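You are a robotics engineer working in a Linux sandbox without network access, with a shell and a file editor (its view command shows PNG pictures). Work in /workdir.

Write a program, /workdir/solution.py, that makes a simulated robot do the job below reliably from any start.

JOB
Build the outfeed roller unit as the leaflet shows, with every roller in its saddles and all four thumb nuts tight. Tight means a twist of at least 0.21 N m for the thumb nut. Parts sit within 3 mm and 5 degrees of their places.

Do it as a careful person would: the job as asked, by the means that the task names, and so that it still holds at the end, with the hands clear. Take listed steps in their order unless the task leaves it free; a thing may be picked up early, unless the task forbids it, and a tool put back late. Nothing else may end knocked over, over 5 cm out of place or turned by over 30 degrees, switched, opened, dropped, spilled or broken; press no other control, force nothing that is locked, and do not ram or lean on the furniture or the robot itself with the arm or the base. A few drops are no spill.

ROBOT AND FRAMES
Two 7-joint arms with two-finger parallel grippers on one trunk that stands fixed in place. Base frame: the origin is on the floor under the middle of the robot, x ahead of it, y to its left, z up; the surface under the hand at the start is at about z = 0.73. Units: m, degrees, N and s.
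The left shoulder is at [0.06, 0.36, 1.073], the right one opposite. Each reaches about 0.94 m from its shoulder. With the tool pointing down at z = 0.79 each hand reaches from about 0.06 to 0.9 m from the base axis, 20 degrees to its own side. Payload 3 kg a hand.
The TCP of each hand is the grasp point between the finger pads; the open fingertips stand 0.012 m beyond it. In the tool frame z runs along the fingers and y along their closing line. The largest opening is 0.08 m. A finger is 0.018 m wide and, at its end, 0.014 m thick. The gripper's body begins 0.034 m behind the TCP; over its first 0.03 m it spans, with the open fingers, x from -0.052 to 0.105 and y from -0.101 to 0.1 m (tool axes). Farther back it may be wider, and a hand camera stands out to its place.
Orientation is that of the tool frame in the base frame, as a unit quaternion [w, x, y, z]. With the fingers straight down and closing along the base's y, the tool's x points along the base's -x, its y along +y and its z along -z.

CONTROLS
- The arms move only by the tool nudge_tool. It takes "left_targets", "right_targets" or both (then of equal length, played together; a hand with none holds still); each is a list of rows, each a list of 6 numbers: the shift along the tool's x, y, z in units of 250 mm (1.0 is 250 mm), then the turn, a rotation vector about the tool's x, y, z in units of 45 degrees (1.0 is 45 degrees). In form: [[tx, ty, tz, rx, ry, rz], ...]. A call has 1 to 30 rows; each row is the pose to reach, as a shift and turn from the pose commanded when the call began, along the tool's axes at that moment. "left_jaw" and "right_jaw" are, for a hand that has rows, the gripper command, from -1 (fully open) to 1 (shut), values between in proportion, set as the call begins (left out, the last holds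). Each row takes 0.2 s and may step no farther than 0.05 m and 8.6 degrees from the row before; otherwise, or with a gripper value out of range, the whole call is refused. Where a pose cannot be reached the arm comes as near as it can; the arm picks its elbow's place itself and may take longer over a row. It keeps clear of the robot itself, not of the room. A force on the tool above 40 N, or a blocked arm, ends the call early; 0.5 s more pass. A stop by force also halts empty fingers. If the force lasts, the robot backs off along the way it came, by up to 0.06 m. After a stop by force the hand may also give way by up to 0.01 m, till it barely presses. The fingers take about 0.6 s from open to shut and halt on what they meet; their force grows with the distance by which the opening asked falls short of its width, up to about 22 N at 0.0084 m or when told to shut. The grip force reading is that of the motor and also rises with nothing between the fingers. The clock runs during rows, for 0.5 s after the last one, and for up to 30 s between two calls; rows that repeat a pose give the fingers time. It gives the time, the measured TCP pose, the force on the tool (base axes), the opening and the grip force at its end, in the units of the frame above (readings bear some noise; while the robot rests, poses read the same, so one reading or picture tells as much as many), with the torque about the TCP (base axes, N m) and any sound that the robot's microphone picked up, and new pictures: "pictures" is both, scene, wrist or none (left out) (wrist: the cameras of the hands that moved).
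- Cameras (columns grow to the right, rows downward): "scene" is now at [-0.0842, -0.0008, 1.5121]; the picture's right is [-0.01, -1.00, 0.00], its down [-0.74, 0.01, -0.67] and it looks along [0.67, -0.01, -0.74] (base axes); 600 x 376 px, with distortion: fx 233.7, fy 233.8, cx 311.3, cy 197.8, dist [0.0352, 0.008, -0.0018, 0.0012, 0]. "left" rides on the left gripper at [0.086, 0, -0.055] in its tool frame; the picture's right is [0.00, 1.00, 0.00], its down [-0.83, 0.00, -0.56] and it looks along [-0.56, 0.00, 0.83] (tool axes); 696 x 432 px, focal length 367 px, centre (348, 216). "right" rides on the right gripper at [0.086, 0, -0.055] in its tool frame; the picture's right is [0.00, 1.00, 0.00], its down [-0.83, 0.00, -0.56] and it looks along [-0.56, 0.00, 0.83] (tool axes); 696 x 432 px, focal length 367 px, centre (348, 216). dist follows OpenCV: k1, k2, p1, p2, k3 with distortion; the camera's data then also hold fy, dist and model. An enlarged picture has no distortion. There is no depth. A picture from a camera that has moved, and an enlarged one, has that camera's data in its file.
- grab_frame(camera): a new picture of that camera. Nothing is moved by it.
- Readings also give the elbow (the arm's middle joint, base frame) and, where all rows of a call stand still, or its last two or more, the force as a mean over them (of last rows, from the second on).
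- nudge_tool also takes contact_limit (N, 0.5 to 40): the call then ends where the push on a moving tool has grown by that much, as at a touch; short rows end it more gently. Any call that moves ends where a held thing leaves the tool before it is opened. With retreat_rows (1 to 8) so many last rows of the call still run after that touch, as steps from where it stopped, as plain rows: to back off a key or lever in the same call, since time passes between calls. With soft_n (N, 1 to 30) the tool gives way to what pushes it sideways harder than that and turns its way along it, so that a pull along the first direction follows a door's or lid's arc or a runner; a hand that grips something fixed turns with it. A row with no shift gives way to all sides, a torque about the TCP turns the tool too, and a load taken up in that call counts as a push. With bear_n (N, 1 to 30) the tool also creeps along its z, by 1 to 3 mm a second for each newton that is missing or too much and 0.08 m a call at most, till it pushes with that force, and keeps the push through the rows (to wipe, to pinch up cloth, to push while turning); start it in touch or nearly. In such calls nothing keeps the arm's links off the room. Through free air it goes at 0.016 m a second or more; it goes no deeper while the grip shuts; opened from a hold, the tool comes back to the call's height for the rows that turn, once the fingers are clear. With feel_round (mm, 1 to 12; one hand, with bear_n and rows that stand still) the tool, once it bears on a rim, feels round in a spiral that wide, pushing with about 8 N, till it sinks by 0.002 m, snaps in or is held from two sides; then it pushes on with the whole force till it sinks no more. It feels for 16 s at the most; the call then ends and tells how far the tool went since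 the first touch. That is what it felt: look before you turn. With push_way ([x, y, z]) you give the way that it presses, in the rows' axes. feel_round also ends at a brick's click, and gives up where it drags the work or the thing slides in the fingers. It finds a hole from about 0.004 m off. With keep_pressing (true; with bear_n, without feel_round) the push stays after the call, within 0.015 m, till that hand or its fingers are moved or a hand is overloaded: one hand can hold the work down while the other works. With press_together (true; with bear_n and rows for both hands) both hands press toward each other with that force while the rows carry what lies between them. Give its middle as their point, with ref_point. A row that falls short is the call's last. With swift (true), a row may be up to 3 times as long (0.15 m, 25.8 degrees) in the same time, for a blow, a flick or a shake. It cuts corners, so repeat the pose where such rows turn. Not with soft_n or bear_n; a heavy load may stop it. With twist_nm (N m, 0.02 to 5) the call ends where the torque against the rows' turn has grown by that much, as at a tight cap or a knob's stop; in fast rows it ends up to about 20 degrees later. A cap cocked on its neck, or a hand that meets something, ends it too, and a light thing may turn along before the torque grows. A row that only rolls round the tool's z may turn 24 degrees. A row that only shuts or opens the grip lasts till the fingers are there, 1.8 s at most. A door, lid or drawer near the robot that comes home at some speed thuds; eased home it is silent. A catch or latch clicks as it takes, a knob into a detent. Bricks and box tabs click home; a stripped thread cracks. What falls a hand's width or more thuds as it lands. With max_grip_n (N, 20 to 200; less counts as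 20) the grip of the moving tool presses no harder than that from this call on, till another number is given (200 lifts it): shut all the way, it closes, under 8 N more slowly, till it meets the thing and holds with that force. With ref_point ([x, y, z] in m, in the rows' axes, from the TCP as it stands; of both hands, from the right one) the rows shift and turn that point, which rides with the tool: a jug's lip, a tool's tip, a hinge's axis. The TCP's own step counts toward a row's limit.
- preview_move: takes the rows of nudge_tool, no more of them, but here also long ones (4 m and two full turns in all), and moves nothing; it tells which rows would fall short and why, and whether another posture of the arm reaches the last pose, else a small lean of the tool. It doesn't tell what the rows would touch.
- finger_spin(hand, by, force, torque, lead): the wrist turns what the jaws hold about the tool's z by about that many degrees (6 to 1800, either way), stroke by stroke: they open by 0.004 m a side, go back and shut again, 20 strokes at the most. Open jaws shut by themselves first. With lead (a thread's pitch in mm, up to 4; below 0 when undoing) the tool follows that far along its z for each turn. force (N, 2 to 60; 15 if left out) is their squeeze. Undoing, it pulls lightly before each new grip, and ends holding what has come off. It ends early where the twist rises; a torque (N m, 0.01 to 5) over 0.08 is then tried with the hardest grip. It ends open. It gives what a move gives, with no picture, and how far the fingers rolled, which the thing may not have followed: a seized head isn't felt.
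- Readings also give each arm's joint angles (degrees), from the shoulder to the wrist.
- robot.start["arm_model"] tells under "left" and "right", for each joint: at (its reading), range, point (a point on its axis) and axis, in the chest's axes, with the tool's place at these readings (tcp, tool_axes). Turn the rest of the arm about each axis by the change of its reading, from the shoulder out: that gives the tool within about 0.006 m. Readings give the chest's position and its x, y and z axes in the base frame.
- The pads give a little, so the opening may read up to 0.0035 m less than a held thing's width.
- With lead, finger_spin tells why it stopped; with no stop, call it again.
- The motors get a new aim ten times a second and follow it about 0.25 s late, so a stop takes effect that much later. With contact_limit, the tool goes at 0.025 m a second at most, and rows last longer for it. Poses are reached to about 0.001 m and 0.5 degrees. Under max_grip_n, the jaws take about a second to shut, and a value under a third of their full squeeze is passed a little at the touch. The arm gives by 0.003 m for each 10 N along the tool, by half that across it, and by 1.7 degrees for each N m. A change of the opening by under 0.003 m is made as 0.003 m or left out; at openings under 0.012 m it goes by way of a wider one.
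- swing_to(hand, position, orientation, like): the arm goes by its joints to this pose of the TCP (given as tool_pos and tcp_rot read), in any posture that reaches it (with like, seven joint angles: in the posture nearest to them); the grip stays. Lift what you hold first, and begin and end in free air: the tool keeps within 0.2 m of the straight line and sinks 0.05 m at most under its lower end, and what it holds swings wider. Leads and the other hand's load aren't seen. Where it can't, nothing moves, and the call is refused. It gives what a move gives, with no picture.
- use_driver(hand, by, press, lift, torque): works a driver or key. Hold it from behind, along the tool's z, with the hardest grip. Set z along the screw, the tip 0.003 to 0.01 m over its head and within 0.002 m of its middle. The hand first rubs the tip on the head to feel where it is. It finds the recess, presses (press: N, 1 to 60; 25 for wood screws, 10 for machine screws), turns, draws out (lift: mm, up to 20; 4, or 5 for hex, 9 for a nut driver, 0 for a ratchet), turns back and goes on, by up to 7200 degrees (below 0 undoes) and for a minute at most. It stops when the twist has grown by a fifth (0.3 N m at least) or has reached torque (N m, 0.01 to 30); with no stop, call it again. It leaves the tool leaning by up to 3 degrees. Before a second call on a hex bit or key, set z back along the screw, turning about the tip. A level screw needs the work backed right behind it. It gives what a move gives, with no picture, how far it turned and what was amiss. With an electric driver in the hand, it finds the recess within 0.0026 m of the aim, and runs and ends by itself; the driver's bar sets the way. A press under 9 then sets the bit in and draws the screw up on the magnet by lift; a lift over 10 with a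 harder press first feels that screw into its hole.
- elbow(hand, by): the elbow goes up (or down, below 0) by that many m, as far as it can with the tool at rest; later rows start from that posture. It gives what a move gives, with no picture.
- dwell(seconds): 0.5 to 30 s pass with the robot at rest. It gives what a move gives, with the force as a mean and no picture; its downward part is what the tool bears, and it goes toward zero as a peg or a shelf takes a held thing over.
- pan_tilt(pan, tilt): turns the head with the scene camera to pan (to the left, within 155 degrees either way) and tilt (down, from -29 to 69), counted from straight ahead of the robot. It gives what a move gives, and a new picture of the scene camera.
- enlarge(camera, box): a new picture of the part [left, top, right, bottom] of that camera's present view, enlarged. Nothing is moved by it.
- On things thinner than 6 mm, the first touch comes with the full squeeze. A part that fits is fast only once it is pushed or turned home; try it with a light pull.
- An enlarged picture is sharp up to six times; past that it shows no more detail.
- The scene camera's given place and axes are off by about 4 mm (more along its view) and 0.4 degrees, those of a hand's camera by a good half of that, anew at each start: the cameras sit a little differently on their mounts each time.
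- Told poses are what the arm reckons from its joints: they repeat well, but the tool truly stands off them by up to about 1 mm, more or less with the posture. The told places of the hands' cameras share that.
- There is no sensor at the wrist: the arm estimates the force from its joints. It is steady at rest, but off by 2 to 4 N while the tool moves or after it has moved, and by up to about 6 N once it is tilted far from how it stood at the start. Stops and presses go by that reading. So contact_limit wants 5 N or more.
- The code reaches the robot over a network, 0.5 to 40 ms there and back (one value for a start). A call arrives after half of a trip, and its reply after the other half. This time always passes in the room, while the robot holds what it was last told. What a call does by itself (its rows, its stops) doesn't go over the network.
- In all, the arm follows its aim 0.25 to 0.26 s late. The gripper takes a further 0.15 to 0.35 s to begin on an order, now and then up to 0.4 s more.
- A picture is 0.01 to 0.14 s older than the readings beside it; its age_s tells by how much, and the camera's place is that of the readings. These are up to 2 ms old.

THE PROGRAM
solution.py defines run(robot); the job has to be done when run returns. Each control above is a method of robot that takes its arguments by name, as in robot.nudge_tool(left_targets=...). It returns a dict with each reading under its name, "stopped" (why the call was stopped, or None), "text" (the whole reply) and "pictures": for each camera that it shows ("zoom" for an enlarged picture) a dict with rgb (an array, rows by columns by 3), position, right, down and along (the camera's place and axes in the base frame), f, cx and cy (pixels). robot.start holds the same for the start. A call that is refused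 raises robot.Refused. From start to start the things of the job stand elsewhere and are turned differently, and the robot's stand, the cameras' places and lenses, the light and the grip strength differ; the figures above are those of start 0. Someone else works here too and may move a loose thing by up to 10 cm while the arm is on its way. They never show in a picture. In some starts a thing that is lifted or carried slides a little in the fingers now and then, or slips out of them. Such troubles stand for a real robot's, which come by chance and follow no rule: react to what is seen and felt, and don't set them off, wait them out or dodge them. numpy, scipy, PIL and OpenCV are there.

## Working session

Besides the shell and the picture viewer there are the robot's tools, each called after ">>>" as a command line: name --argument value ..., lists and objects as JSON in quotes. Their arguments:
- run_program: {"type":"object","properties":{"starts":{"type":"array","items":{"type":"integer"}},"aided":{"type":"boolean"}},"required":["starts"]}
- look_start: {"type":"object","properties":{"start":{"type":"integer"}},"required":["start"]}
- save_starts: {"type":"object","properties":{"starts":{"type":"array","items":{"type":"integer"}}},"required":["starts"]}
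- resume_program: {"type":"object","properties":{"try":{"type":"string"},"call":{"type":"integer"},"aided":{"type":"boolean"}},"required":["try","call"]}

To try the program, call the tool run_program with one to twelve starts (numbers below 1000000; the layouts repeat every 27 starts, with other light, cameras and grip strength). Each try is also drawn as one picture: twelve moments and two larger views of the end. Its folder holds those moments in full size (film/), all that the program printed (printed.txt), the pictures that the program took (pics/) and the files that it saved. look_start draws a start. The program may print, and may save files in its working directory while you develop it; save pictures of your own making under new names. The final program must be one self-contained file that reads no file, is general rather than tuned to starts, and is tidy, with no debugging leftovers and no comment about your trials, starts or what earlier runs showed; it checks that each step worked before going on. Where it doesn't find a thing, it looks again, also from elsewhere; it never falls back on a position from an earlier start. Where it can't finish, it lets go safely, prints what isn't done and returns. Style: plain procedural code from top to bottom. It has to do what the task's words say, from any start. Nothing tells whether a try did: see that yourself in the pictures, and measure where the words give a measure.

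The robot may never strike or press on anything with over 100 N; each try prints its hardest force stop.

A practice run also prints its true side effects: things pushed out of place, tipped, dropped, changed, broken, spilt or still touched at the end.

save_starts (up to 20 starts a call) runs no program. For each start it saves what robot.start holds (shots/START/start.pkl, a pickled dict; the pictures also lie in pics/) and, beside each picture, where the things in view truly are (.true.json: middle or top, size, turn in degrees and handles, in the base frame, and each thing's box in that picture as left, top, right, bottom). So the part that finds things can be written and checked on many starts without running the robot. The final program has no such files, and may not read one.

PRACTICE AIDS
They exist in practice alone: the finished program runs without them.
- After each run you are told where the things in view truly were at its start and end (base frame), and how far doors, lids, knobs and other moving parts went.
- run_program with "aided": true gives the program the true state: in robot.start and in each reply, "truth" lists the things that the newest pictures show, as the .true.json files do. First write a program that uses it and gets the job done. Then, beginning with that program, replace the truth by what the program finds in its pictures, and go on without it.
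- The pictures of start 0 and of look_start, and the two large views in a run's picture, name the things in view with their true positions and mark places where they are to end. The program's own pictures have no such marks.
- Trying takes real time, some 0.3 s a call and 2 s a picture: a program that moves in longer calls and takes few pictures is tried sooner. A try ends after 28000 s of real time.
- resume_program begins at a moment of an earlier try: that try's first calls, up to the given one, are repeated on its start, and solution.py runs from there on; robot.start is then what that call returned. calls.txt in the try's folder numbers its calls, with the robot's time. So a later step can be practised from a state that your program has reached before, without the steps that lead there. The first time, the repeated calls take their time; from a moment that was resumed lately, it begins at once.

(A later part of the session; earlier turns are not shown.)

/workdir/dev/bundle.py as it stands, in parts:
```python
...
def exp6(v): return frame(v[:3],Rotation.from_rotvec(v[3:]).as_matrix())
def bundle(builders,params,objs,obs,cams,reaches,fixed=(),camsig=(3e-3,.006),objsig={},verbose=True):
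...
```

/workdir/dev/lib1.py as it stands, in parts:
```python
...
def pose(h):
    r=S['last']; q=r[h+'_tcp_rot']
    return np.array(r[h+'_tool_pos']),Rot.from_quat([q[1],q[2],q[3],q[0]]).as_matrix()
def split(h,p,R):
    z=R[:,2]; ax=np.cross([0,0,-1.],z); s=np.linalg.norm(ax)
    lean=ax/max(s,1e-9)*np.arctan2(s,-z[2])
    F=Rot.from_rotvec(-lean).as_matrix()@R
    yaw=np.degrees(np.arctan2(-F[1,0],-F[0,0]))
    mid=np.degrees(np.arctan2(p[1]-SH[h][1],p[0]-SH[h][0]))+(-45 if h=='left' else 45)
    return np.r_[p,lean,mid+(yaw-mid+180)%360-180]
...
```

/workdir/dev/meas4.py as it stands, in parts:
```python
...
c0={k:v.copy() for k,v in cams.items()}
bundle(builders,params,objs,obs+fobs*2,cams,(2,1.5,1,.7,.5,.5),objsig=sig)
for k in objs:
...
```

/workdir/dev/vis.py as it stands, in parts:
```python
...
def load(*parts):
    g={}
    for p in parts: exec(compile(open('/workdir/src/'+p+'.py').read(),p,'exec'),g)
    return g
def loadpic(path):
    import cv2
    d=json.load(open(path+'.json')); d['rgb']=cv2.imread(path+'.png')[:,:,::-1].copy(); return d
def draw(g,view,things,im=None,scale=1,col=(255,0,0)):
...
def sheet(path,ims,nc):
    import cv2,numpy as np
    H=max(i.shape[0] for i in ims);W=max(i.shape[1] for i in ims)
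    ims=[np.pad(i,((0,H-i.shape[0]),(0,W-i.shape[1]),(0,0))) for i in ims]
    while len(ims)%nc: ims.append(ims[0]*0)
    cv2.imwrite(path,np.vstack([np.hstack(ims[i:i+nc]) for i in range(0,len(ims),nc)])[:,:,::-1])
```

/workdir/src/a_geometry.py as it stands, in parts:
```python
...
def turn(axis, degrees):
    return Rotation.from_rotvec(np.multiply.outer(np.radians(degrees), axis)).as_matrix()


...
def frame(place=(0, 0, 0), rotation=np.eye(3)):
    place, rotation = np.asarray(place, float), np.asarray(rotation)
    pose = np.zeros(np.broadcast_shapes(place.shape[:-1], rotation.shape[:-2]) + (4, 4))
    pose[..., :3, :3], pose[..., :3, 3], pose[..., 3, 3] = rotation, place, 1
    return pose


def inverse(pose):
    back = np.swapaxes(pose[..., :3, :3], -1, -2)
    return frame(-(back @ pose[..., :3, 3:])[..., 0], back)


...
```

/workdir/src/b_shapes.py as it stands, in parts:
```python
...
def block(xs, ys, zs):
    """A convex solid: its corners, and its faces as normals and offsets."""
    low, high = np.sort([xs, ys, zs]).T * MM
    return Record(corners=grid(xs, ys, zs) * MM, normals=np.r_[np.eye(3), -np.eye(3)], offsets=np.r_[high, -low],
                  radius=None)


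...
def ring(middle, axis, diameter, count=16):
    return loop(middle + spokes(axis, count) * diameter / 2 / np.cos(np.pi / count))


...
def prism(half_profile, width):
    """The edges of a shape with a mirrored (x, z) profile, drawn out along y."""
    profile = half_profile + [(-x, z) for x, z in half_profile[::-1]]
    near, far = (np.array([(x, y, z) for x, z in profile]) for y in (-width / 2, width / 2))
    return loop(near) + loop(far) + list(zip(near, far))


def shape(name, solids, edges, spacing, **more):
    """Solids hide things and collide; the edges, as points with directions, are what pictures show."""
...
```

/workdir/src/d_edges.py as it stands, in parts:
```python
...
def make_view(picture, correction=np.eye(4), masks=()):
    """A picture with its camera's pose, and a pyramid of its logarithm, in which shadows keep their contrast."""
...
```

View /workdir/v/a.png

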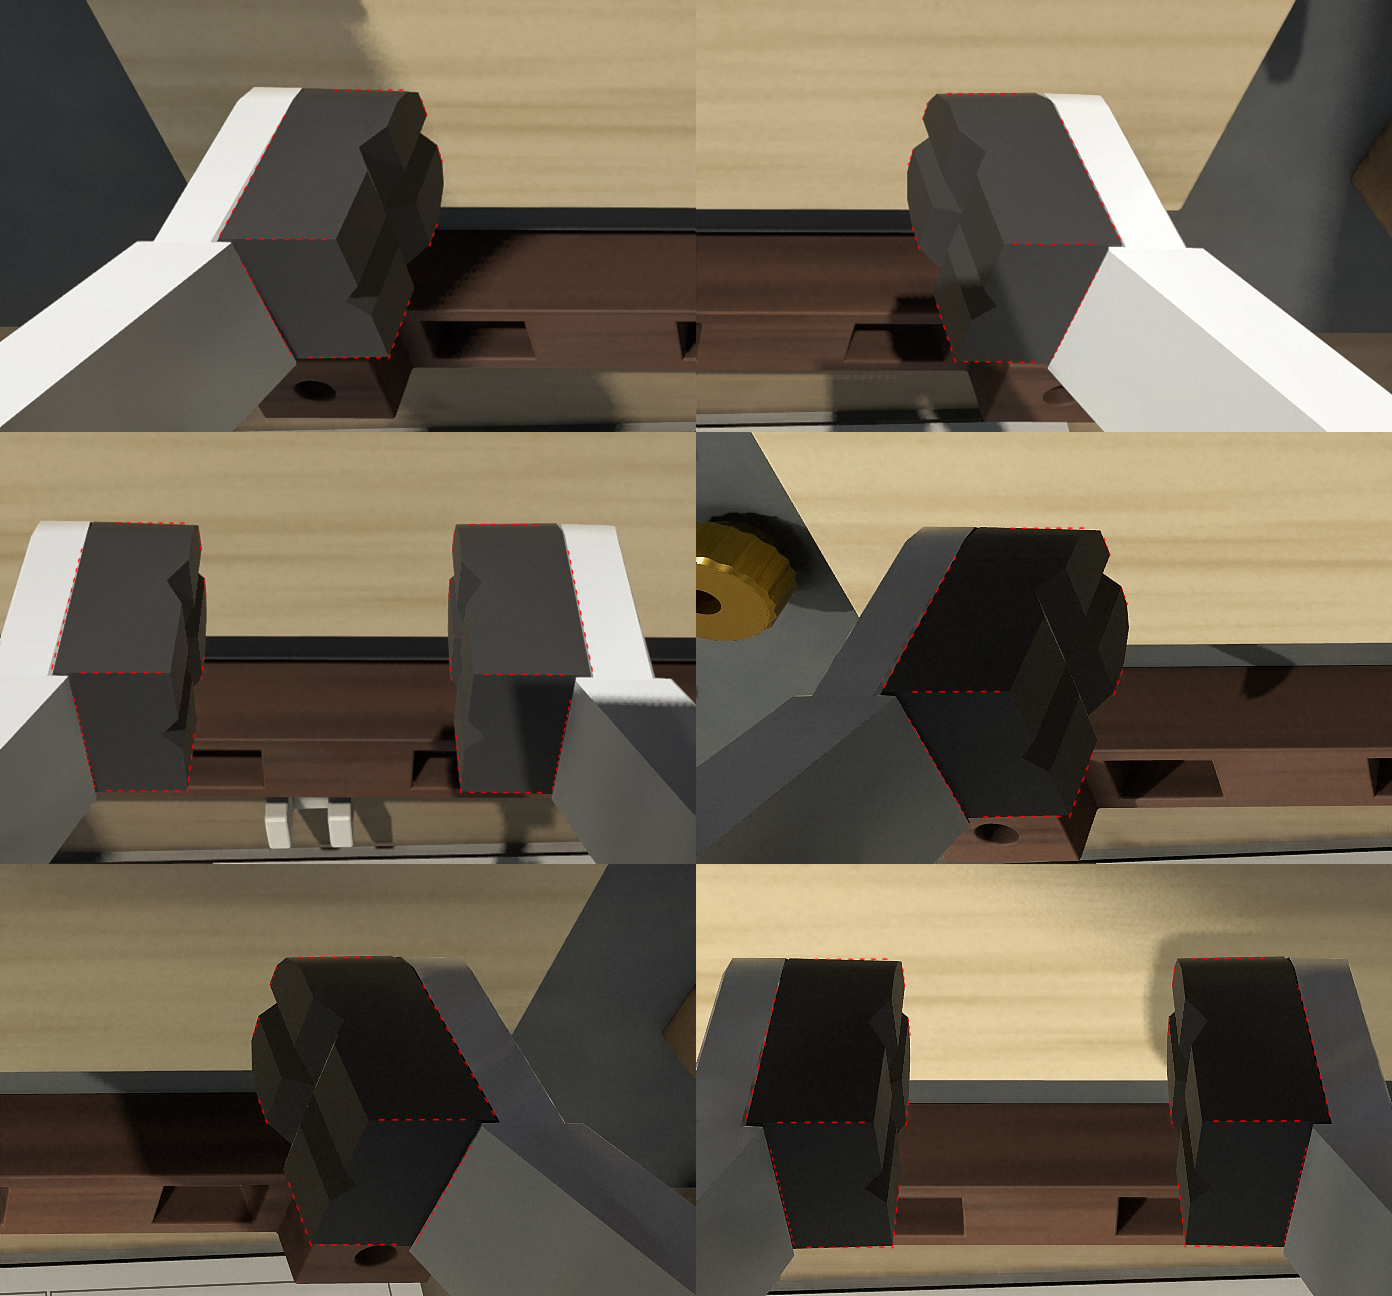

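```bash
cd /workdir; sed -i "s/^bundle(builders,params,objs,obs+fobs\*2,cams,(2,1.5,1,.7,.5,.5),objsig=sig)/params['base'].update(W=180);params['rail'].update(p2=93,L=287.6);bundle(builders,params,objs,obs+fobs*2,cams,(2,1.5,1,.7,.5,.5,.4),objsig=sig,fixed=[('base','sx'),('base','sy'),('base','L'),('base','W'),('rail','hx'),('rail','p1'),('rail','p2')])/" dev/meas4.py; python3 dev/meas4.py | grep -E "^(base|rail|fl|fr|mean)" | tail -5
cat > dev/meas5.py <<'E'
import sys; sys.path.insert(0,'/workdir/dev')
from bundle import *
import bundle as B
cams=pickle.load(open('/workdir/dev/cams.pkl','rb')); cams={k:v for k,v in cams.items() if k[0]==0}
def saddle(L=24,W=16,H=22,slot=11,floor=9):
    e=prism([(L/2,-H/2),(L/2,H/2),(slot/2,H/2),(slot/2,floor-11)],W)
    return shape('s',[block((-12,12),(-8,8),(-11,floor-11)),block((slot/2,12),(-8,8),(-11,11)),block((-slot/2,-12),(-8,8),(-11,11))],e,2.3)
def nut(D=29.5,top=7.5,under=-3.5,cd=16,bore=8,face=28):
    e=ring((0,0,top),Z,face,24)+ring((0,0,top),Z,bore,10)+ring((0,0,under),Z,D,24)+ring((0,0,-7.5),Z,cd,14)
    return shape('n',[rod((0,0,under+.5),(0,0,top-.5),D),rod((0,0,-7.5),(0,0,under),cd)],e,3.1)
def keeper(L=288,W=22,H=8,hx=128,hd=10):
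    e=prism([(L/2,-H/2),(L/2,H/2)],W)
    for x in(-hx,hx): e+=ring((x,0,H/2),Z,hd,10)
    return shape('k',[block((-144,144),(-11,11),(-4,4))],e,6.1)
def roller(D=35,b=60,ad=10,L=82):
    e=[]
    for s in(-1,1): e+=ring((s*b,0,0),X,D,24)+ring((s*L,0,0),X,ad,10)
    return shape('r',[rod((-b,0,0),(b,0,0),D),rod((b,0,0),(L,0,0),ad),rod((-L,0,0),(-b,0,0),ad)],e,5.1)
builders=dict(s=saddle,n=nut,k=keeper,r=roller)
params=dict(s=dict(L=23.7,W=15.7,H=21.7,slot=11,floor=9),n=dict(D=29.5,top=7.5,under=-3.5,cd=16,bore=8,face=28),k=dict(L=288,W=22,H=8,hx=128,hd=10),r=dict(D=35,b=60,ad=10,L=82))
objs={}
for i,(c,yaw) in enumerate([((.502,-.153,.75),-85),((.482,-.04,.75),102),((.599,-.181,.75),25),((.766,-.179,.75),81),((.462,-.239,.741),62)]): objs['s',i]=('s',frame(c,turn(Z,yaw)))
objs['n',0]=('n',frame((.461,.01,.7375))); objs['n',1]=('n',frame((.712,-.192,.7465)))
objs['k',0]=('k',frame((.66,-.252,.753))); objs['k',1]=('k',frame((.66,-.307,.753)))
for i in range(3): objs['r',i]=('r',frame((.535+.07*i,.341,.759),turn(Z,90)))
obs=[]
def add(path,h,w=.08):
    p=loadpic(path); T=make_view(p).pose@inverse(B.CAMPOSE); q=Rotation.from_matrix(T[:3,:3]).as_quat()
    obs.append((dict(pic=p,pos=T[:3,3],rot=[q[3],*q[:3]],w=w),(0,h),[k for k in objs if (k[0]=='r')==(h=='left')]))
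for n in '002_right 004_right 007_right 008_zoom 009_right 010_zoom 011_right 014_right 015_zoom 016_right 017_zoom'.split(): add('/workdir/runs/003_start0/pics/'+n,'right')
for n in '028_right 030_zoom 031_right 032_zoom'.split(): add('/workdir/runs/004_start0/pics/'+n,'right',.024)
add('/workdir/runs/003_start0/pics/021_left','left');add('/workdir/runs/003_start0/pics/000_left','left')
d=pickle.load(open(f'/workdir/runs/006_start0/data.pkl','rb'))
for x in d['D']:
    if x['tag'] in('survey','cal'): obs.append((x,(0,x['hand']),[k for k in objs if (k[0]=='r')==(x['hand']=='left')]))
c0={k:v.copy() for k,v in cams.items()}
import bundle
for x,c,k in obs:
    p=x['pic']; P=make_view(p,exp6(c0[c])).pose; x['pic']={**p,'position':P[:3,3],'right':P[:3,0],'down':P[:3,1],'along':P[:3,2]}
cams={k:np.zeros(6) for k in cams}
B.bundle(builders,params,objs,obs,cams,(2.5,2,1.5,1,.8,.6,.6),camsig=(1e-4,1e-4),objsig={'n':[.003,.003,.001,.01,.01,1e-4]},fixed=[('n','top')])
for k in objs: print(k,np.round(objs[k][1][:3,3]*1e3,1))
ims=[]
for x,c,keys in [obs[i] for i in(3,8,10,12,14,15)]:
    ims.append(draw(g,make_view(x['pic'],exp6(cams[c])),[(builders[k[0]](**params[k[0]]),objs[k][1]) for k in keys]))
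sheet('/workdir/v/a.png',ims,2)
E
python3 dev/meas5.py
```

```text
base {'L': 296.0, 'W': 180.0, 'H': 16.42, 'sx': 128.0, 'sy': 74.0, 'top': 51.41, 'tip': 6.04, 'd': 7.64}
rail {'L': 287.42, 'W': 25.79, 'mid': 21.44, 'end': 112.17, 'pl': 25.01, 'pw': 16.92, 'p1': 31.0, 'p2': 93.0, 'hx': 128.0, 'hd': 8.98}
fl {'tip': 11.39, 'b': -5.67, 'a2': -8.71, 'y3': 0.06, 'y4': 0.09, 'y5': 9.56, 'y6': 7.85, 'a7': 8.91}
fr {'tip': 11.37, 'b': -5.49, 'a2': -9.1, 'y3': -0.08, 'y4': -0.04, 'y5': 9.4, 'y6': 7.74, 'a7': 8.61}
mean [-0.22556748  0.14803428 -0.69490069  0.6536676  -0.11891609  0.32175053]
reach 0.0025 n 10553 med 0.35746815967255263
reach 0.002 n 10422 med 0.22699130946795404
reach 0.0015 n 10428 med 0.2161694531891134
reach 0.001 n 10459 med 0.2127211103880311
reach 0.0008 n 10458 med 0.2095754140472322
reach 0.0006 n 10464 med 0.20823025071190024
reach 0.0006 n 10460 med 0.2083243502371962
s {'L': 23.89, 'W': 15.86, 'H': 21.26, 'slot': 11.21, 'floor': 10.79}
n {'D': 28.98, 'top': 7.5, 'under': -1.65, 'cd': 15.86, 'bore': 7.78, 'face': 28.27}
k {'L': 287.42, 'W': 21.93, 'H': 7.42, 'hx': 128.06, 'hd': 8.96}
r {'D': 36.14, 'b': 60.18, 'ad': 9.83, 'L': 81.71}
('s', 0) [ 501.6 -152.9  750.1]
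('s', 1) [481.6 -40.1 750.1]
('s', 2) [ 598.7 -181.1  750. ]
('s', 3) [ 765.8 -179.2  749.8]
('s', 4) [ 461.8 -238.6  741.6]
('n', 0) [460.8  10.1 737.5]
('n', 1) [ 711.9 -192.1  746. ]
('k', 0) [ 659.8 -251.9  753. ]
('k', 1) [ 659.4 -306.8  753.1]
('r', 0) [535.3 340.9 759.4]
('r', 1) [605.6 340.8 759.1]
('r', 2) [675.5 341.1 759.5]
```

View /workdir/v/a.png

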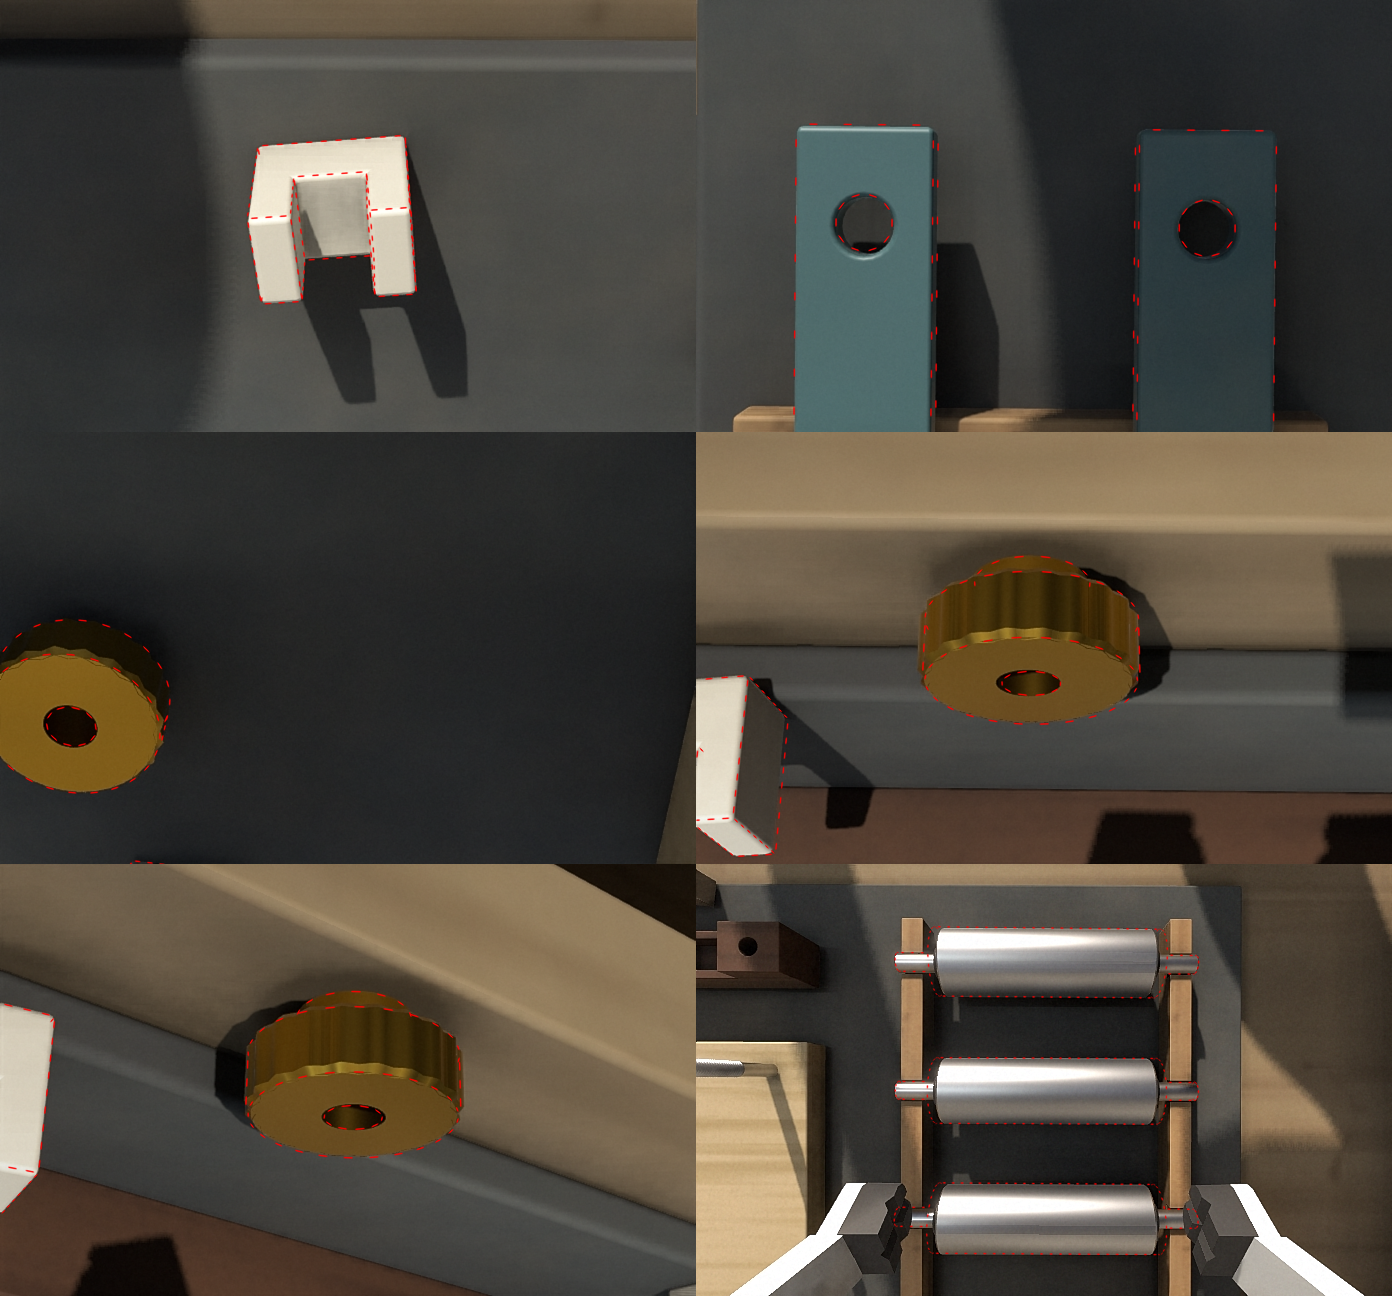

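```bash
cd /workdir; ls; ls src dev runs | head -100; wc -l src/*.py dev/*.py; cat src/a_geometry.py src/b_shapes.py
```

```text
dev
pics
runs
shots
solution.py
src
start0
v
dev:
bundle.py
cams.pkl
lib0.py
lib1.py
meas1.py
meas2.py
meas3.py
meas4.py
meas5.py
mont.py
tile.py
vis.py

runs:
002_start0
003_start0
004_start0
005_start0
005_start1
005_start2
005_start3
005_start5
005_start6
006_start0
006_start1
006_start10
006_start11
006_start12
006_start2
006_start3
006_start4
006_start5
006_start6
006_start8
006_start9

src:
a_geometry.py
b_shapes.py
d_edges.py
   52 src/a_geometry.py
   54 src/b_shapes.py
  132 src/d_edges.py
   59 dev/bundle.py
   39 dev/lib0.py
   56 dev/lib1.py
   22 dev/meas1.py
   21 dev/meas2.py
   21 dev/meas3.py
   47 dev/meas4.py
   46 dev/meas5.py
   17 dev/mont.py
   11 dev/tile.py
   25 dev/vis.py
  602 total
import itertools
from types import SimpleNamespace as Record

import cv2
import numpy as np
from numpy.lib.stride_tricks import sliding_window_view
from scipy.spatial.transform import Rotation

MM = 0.001
X, Y, Z = np.eye(3)


# ---------------------------------------------------------------- poses (4 x 4 matrices)

def turn(axis, degrees):
    return Rotation.from_rotvec(np.multiply.outer(np.radians(degrees), axis)).as_matrix()


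def angle_of(rotation):
    return np.degrees(np.arccos(np.clip((np.trace(rotation, axis1=-2, axis2=-1) - 1) / 2, -1, 1)))


def unit(vector):
    return vector / np.maximum(np.linalg.norm(vector, axis=-1, keepdims=True), 1e-12)


def frame(place=(0, 0, 0), rotation=np.eye(3)):
    place, rotation = np.asarray(place, float), np.asarray(rotation)
    pose = np.zeros(np.broadcast_shapes(place.shape[:-1], rotation.shape[:-2]) + (4, 4))
    pose[..., :3, :3], pose[..., :3, 3], pose[..., 3, 3] = rotation, place, 1
    return pose


def inverse(pose):
    back = np.swapaxes(pose[..., :3, :3], -1, -2)
    return frame(-(back @ pose[..., :3, 3:])[..., 0], back)


def apply(pose, points):
    return points @ np.swapaxes(pose[..., :3, :3], -1, -2) + pose[..., None, :3, 3]


def shifted(pose, shift):
    return frame(shift) @ pose


def distance(first, second):
    return np.linalg.norm(first[..., :3, 3] - second[..., :3, 3], axis=-1)


def grid(*axes):
    return np.array(list(itertools.product(*axes)), float)


# ---------------------------------------------------------------- shapes (given in mm)

def block(xs, ys, zs):
    """A convex solid: its corners, and its faces as normals and offsets."""
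    low, high = np.sort([xs, ys, zs]).T * MM
    return Record(corners=grid(xs, ys, zs) * MM, normals=np.r_[np.eye(3), -np.eye(3)], offsets=np.r_[high, -low],
                  radius=None)


def spokes(axis, count):
    return turn(axis, np.arange(count) * 360 / count) @ np.roll(axis, 1)


def rod(start, end, diameter):
    """A cylinder along a coordinate axis, as a convex solid."""
    start, end, radius = np.multiply(start, MM), np.multiply(end, MM), diameter / 2 * MM
    axis = unit(end - start)
    out = spokes(axis, 16)
    return Record(corners=np.r_[start + radius * out, end + radius * out], normals=np.r_[out, [axis, -axis]],
                  offsets=np.r_[out @ start + 0.98 * radius, axis @ end, -axis @ start],
                  radius=radius, start=start, end=end, axis=axis)


def loop(corners):
    return list(zip(corners, np.roll(corners, -1, axis=0)))


def ring(middle, axis, diameter, count=16):
    return loop(middle + spokes(axis, count) * diameter / 2 / np.cos(np.pi / count))


def rectangle(x, z, length, width):
    return loop(np.array([(-1, -1, 0), (1, -1, 0), (1, 1, 0), (-1, 1, 0)]) * (length / 2, width / 2, 0) + (x, 0, z))


def prism(half_profile, width):
    """The edges of a shape with a mirrored (x, z) profile, drawn out along y."""
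    profile = half_profile + [(-x, z) for x, z in half_profile[::-1]]
    near, far = (np.array([(x, y, z) for x, z in profile]) for y in (-width / 2, width / 2))
    return loop(near) + loop(far) + list(zip(near, far))


def shape(name, solids, edges, spacing, **more):
    """Solids hide things and collide; the edges, as points with directions, are what pictures show."""
    points, tangents = [], []
    for start, end in np.array(edges, float):
        count = max(1, round(np.linalg.norm(end - start) / spacing))
        points += [(start + (end - start) * (i + 0.5) / count) * MM for i in range(count)]
        tangents += [unit(end - start)] * count
    corners = np.concatenate([solid.corners for solid in solids])
    return Record(name=name, solids=solids, points=np.array(points), tangents=np.array(tangents), corners=corners,
                  spacing=spacing * MM, size=np.ptp(corners, axis=0), **more)
```

```bash
cd /workdir; cat src/d_edges.py; cat dev/lib1.py; cat dev/vis.py
```

```text
# ---------------------------------------------------------------- fitting shapes to pictures

def make_view(picture, correction=np.eye(4), masks=()):
    """A picture with its camera's pose, and a pyramid of its logarithm, in which shadows keep their contrast."""
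    pose = frame(picture["position"], np.array([picture["right"], picture["down"], picture["along"]]).T)
    pose[:3, :3] = Rotation.from_matrix(pose[:3, :3]).as_matrix()
    levels = [np.log(picture["rgb"].astype(np.float32) + 15)]
    for _ in range(4):
        levels.append(cv2.pyrDown(levels[-1]))
    view = Record(rgb=picture["rgb"], levels=levels, pose=pose @ correction, focal=picture["f"],
                  centre=np.array([picture["cx"], picture["cy"]]) - 0.5)
    view.eye = view.pose[:3, 3]
    view.open = np.ones(view.rgb.shape[:2], np.uint8)
    for points in masks:
        cv2.fillConvexPoly(view.open, cv2.convexHull(project(view, points)[0].astype(np.int32)), 0)
    return view


def project(view, points):
    """Pixels and depths of points."""
    local = (points - view.eye) @ view.pose[:3, :3]
    depth = np.maximum(local[..., 2], 0.005)
    return local[..., :2] / depth[..., None] * view.focal + view.centre, depth


def in_sight(view, pixels):
    height, width = view.open.shape
    inside = np.all((pixels > 3) & (pixels < (width - 4, height - 4)), axis=-1)
    columns, rows = np.where(inside[..., None], pixels, 0).astype(int).T
    return inside & (view.open[rows, columns].T > 0)


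def hidden(solids, points, eye):
    """Tells which points lie behind the solids, seen from the eye."""
    behind = np.zeros(np.broadcast_shapes(points.shape, eye.shape)[:-1], bool)
    for solid in solids:
        normals = solid.normals.astype(np.float32)
        room = (solid.offsets - 0.4 * MM).astype(np.float32)[:, None] - normals @ np.swapaxes(points, -1, -2).astype(np.float32)
        rate = normals @ np.swapaxes(eye - points, -1, -2).astype(np.float32) + 1e-12
        meet = room / rate
        behind |= np.where(rate < 0, meet, 0).max(-2).clip(0) < np.where(rate > 0, meet, 1).min(-2)
    return behind


def visible_edges(model, poses, eye):
    """Edge points and directions of a shape at several poses, and which of them face the eye."""
    local_eye = apply(inverse(poses), eye[None])
    points = [np.broadcast_to(model.points, (len(poses),) + model.points.shape)]
    tangents = [model.tangents]
    for solid in (solid for solid in model.solids if solid.radius):
        away = local_eye - solid.start
        away = away - (away @ solid.axis)[..., None] * solid.axis
        ratio = np.minimum(solid.radius / np.linalg.norm(away, axis=-1, keepdims=True), 1)
        count = max(2, round(np.linalg.norm(solid.end - solid.start) / model.spacing))
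        spine = solid.start + np.outer((np.arange(count) + 0.5) / count, solid.end - solid.start)
        for side in (-1, 1):
            out = unit(away) * ratio + side * np.cross(solid.axis, unit(away)) * np.sqrt(1 - ratio ** 2)
            points.append(spine + solid.radius * out)
            tangents.append(np.tile(solid.axis, (count, 1)))
    points, tangents = np.concatenate(points, axis=1), np.concatenate(tangents)
    world, along = apply(poses, points), tangents @ np.swapaxes(poses[:, :3, :3], 1, 2)
    across_view = np.linalg.norm(np.cross(along, unit(world - eye)), axis=-1) > 0.25
    return world, along, across_view & ~hidden(model.solids, points, local_eye)


def match_edges(view, model, pose, reach, screens=()):
    """Looks to both sides of each edge point for the picture's edge. Gives the points, the normals of the
    planes in which they are seen, how far they lie off these planes, and the edges' strengths (0 to 1)."""
    points, tangents, seen = (a[0] for a in visible_edges(model, pose[None], view.eye))
    seen &= in_sight(view, project(view, points)[0])
    for other in screens:
        back = inverse(other.pose)
        seen &= ~hidden(other.model.solids, apply(back, points), apply(back, view.eye[None]))
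    points, tangents = points[seen], tangents[seen]
    if not len(points):
        return points, points, np.zeros(0), np.zeros(0)
    pixels, depth = project(view, points)
    ahead = project(view, points + tangents * MM)[0] - pixels
    along = unit(ahead)
    across = along[:, ::-1] * (-1, 1)
    step = np.maximum(reach * view.focal / depth / 7, 0.7)
    stride = np.maximum(np.linalg.norm(ahead, axis=1) * min(model.spacing / MM, 3) / 6, 0.7)
    level = int(np.clip(np.log2(np.median(step) * 1.2), 0, 4))
    offsets = np.arange(-9, 10)
    spots = (pixels[:, None, None] + (across * step[:, None])[:, None, None] * offsets[:, None, None]
             + (along * stride[:, None])[:, None, None] * np.arange(-2, 3)[:, None]) / 2 ** level
    strips = cv2.remap(view.levels[level], spots.reshape(len(points), -1, 2).astype(np.float32), None,
                       cv2.INTER_LINEAR, borderMode=cv2.BORDER_REPLICATE).reshape(len(points), 19, 5, 3)
    slopes = strips[:, 2:] - strips[:, :-2]
    contrast = np.linalg.norm(slopes.mean(2), axis=-1)
    clean = np.maximum(contrast - 0.7 * np.linalg.norm(slopes.std(2), axis=-1), 0)
    before, middle, after = contrast[:, :-2], contrast[:, 1:-1], contrast[:, 2:]
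    peaks = (middle >= before) & (middle > after)
    strength = peaks * clean[:, 1:-1] / (clean[:, 1:-1] + 0.08)
    where = offsets[2:-2] + np.clip((after - before) / (2 * (2 * middle - before - after) + 1e-9), -0.5, 0.5)
    misses = where * (step * depth / view.focal)[:, None]
    wide = np.maximum(reach, 2 * depth / view.focal)[:, None]
    best = np.arange(len(points)), np.argmax(strength * clean[:, 1:-1] ** 0.25 * np.exp(-(misses / wide) ** 2), axis=1)
    found = pixels + across * (where[best] * step)[:, None]
    rays = np.c_[(found - view.centre) / view.focal, np.ones(len(found))] @ view.pose[:3, :3].T
    normals = unit(np.cross(rays, tangents))
    return points, normals, np.sum(normals * (points - view.eye), axis=1), strength[best]


def gather_edges(views, model, pose, reach, screens=()):
    return [np.concatenate(a) for a in zip(*(match_edges(view, model, pose, reach, screens) for view in views))]


def fit(views, model, pose, reaches=(3, 2, 1.2, 0.8), trust=(20, 20, 20, 30, 30, 30), prior=None, screens=()):
    """Moves a shape till its edges lie on those of the pictures. Reaches are in mm; trust is how far (mm, then
    degrees, in the base's axes) the pose is expected to be from the prior."""
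    prior = pose if prior is None else prior
    stiffness = 1 / np.r_[np.multiply(trust[:3], MM), np.radians(trust[3:])] ** 2
    for reach in np.multiply(reaches, MM):
        points, normals, misses, strength = gather_edges(views, model, pose, reach, screens)
        slopes = np.c_[normals, np.cross(points - pose[:3, 3], normals)]
        drift = np.r_[pose[:3, 3] - prior[:3, 3], Rotation.from_matrix(pose[:3, :3] @ prior[:3, :3].T).as_rotvec()]
        change = np.zeros(6)
        for tolerance in np.array([1, 0.6, 0.4, 0.35]) * reach:
            weights = strength ** 2 / (1 + ((misses + slopes @ change) / tolerance) ** 2) ** 2 / (0.6 * reach) ** 2
            change = -np.linalg.solve(slopes.T * weights @ slopes + np.diag(stiffness),
                                      slopes.T @ (weights * misses) + stiffness * drift)
        pose = frame(pose[:3, 3] + change[:3], Rotation.from_rotvec(change[3:]).as_matrix() @ pose[:3, :3])
    return pose


def support(views, model, pose, screens=(), tolerance=0.6 * MM):
    """How well the pictures bear out a shape's edges at a pose, from 0 to 1."""
    _, _, misses, strength = gather_edges(views, model, pose, 1.5 * tolerance, screens)
    return np.sum(strength * np.exp(-0.5 * (misses / tolerance) ** 2)) / max(len(misses), 15)
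import numpy as np, cv2, pickle, json, time
from scipy.spatial.transform import Rotation as Rot
S={}
SH={'left':np.array([.06,.36,1.073]),'right':np.array([.06,-.36,1.073])}
DOWN=np.diag([-1.,1,-1])
def rz(a): return Rot.from_euler('z',a,degrees=True).as_matrix()
def down(yaw=0,pitch=0,roll=0):
    return rz(yaw)@DOWN@Rot.from_euler('XY',[roll,pitch],degrees=True).as_matrix()
def note(r):
    S['last']={**S.get('last',{}),**r}; return r
def pose(h):
    r=S['last']; q=r[h+'_tcp_rot']
    return np.array(r[h+'_tool_pos']),Rot.from_quat([q[1],q[2],q[3],q[0]]).as_matrix()
def split(h,p,R):
    z=R[:,2]; ax=np.cross([0,0,-1.],z); s=np.linalg.norm(ax)
    lean=ax/max(s,1e-9)*np.arctan2(s,-z[2])
    F=Rot.from_rotvec(-lean).as_matrix()@R
    yaw=np.degrees(np.arctan2(-F[1,0],-F[0,0]))
    mid=np.degrees(np.arctan2(p[1]-SH[h][1],p[0]-SH[h][0]))+(-45 if h=='left' else 45)
    return np.r_[p,lean,mid+(yaw-mid+180)%360-180]
def join(v): return v[:3],Rot.from_rotvec(v[3:6]).as_matrix()@down(v[6])
def move(h,p,R,jaw=None,step=0.04,hold=1,quiet=False,base=None,**kw):
    p0,R0=base or pose(h)
    a,b=split(h,p0,R0),split(h,np.array(p),R)
    n=int(max(1,np.ceil(np.linalg.norm(b[:3]-a[:3])/step),np.ceil((np.degrees(np.linalg.norm(b[3:6]-a[3:6]))+abs(b[6]-a[6]))/8)))
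    if n+hold>30:
        move(h,*join((a+b)/2),quiet=True); return move(h,p,R,jaw,step,hold,quiet,**kw)
    rows=[]
    for i in range(n):
        q,Q=join(a+(b-a)*(i+1)/n)
        rows.append(list(np.r_[R0.T@(q-p0)/.25,Rot.from_matrix(R0.T@Q).as_rotvec(degrees=True)/45]))
    rows=rows+[rows[-1]]*hold
    a={h+'_targets':rows}
    if jaw is not None:a[h+'_jaw']=jaw
    r=note(S['robot'].nudge_tool(**a,**kw))
    p1,R1=pose(h)
    if not quiet or r['stopped']: print('move',h,'err mm',np.round((p1-p)*1e3,2),'deg',np.round(Rot.from_matrix(R1@R.T).as_rotvec(degrees=True),2),r['stopped'],'t',r['t'],r[h+'_joint angles'],r[h+'_contact_force'],r[h+'_grip_width'])
    return r
CAM=np.array([.086,0,-.055])
def lookpose(pt,dist,yaw,pitch):
    R=down(yaw,pitch)
    al=R@np.array([-.5624,0,.8268])
    return np.array(pt)-al*dist-R@CAM,R
def begin(robot):
    S['robot']=robot; note(robot.start)
def zoom(cam,pic,pt,k):
    v=np.array(pt)-pic['position']; z=v@pic['along']
    u=pic['cx']+pic['f']*(v@pic['right'])/z; w=pic['cy']+pic['f']*(v@pic['down'])/z
    H,W=pic['rgb'].shape[:2]
    a,b=W/k/2,H/k/2
    u=np.clip(u,a,W-a); w=np.clip(w,b,H-b)
    return S['robot'].enlarge(camera=cam,box=[int(round(u-a)),int(round(w-b)),int(round(u+a)),int(round(w+b))])
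D=[]
def keep(tag,h,r,pic=None):
    pic=pic or r['pictures'][h]
    D.append(dict(tag=tag,hand=h,pic=pic,pos=S['last'][h+'_tool_pos'],rot=S['last'][h+'_tcp_rot'],w=S['last'][h+'_grip_width'],q=S['last'][h+'_joint angles'],truth=r.get('truth')))
import pickle,json,glob,sys,time
def load(*parts):
    g={}
    for p in parts: exec(compile(open('/workdir/src/'+p+'.py').read(),p,'exec'),g)
    return g
def loadpic(path):
    import cv2
    d=json.load(open(path+'.json')); d['rgb']=cv2.imread(path+'.png')[:,:,::-1].copy(); return d
def draw(g,view,things,im=None,scale=1,col=(255,0,0)):
    import cv2,numpy as np
    if im is None: im=cv2.resize(view.rgb,None,fx=scale,fy=scale,interpolation=cv2.INTER_CUBIC)
    for m,pose in things:
        P,T,v=(a[0] for a in g['visible_edges'](m,pose[None],view.eye))
        h=min(m.spacing*.2,.0006)
        a=g['project'](view,P[v]-T[v]*h)[0]; b=g['project'](view,P[v]+T[v]*h)[0]
        for p,q in zip(a,b):
            if np.abs(p).max()>5000: continue
            cv2.line(im,tuple((((p+.5)*scale-.5)*16).astype(int)),tuple((((q+.5)*scale-.5)*16).astype(int)),col,1,cv2.LINE_AA,4)
    return im
def sheet(path,ims,nc):
    import cv2,numpy as np
    H=max(i.shape[0] for i in ims);W=max(i.shape[1] for i in ims)
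    ims=[np.pad(i,((0,H-i.shape[0]),(0,W-i.shape[1]),(0,0))) for i in ims]
    while len(ims)%nc: ims.append(ims[0]*0)
    cv2.imwrite(path,np.vstack([np.hstack(ims[i:i+nc]) for i in range(0,len(ims),nc)])[:,:,::-1])
```

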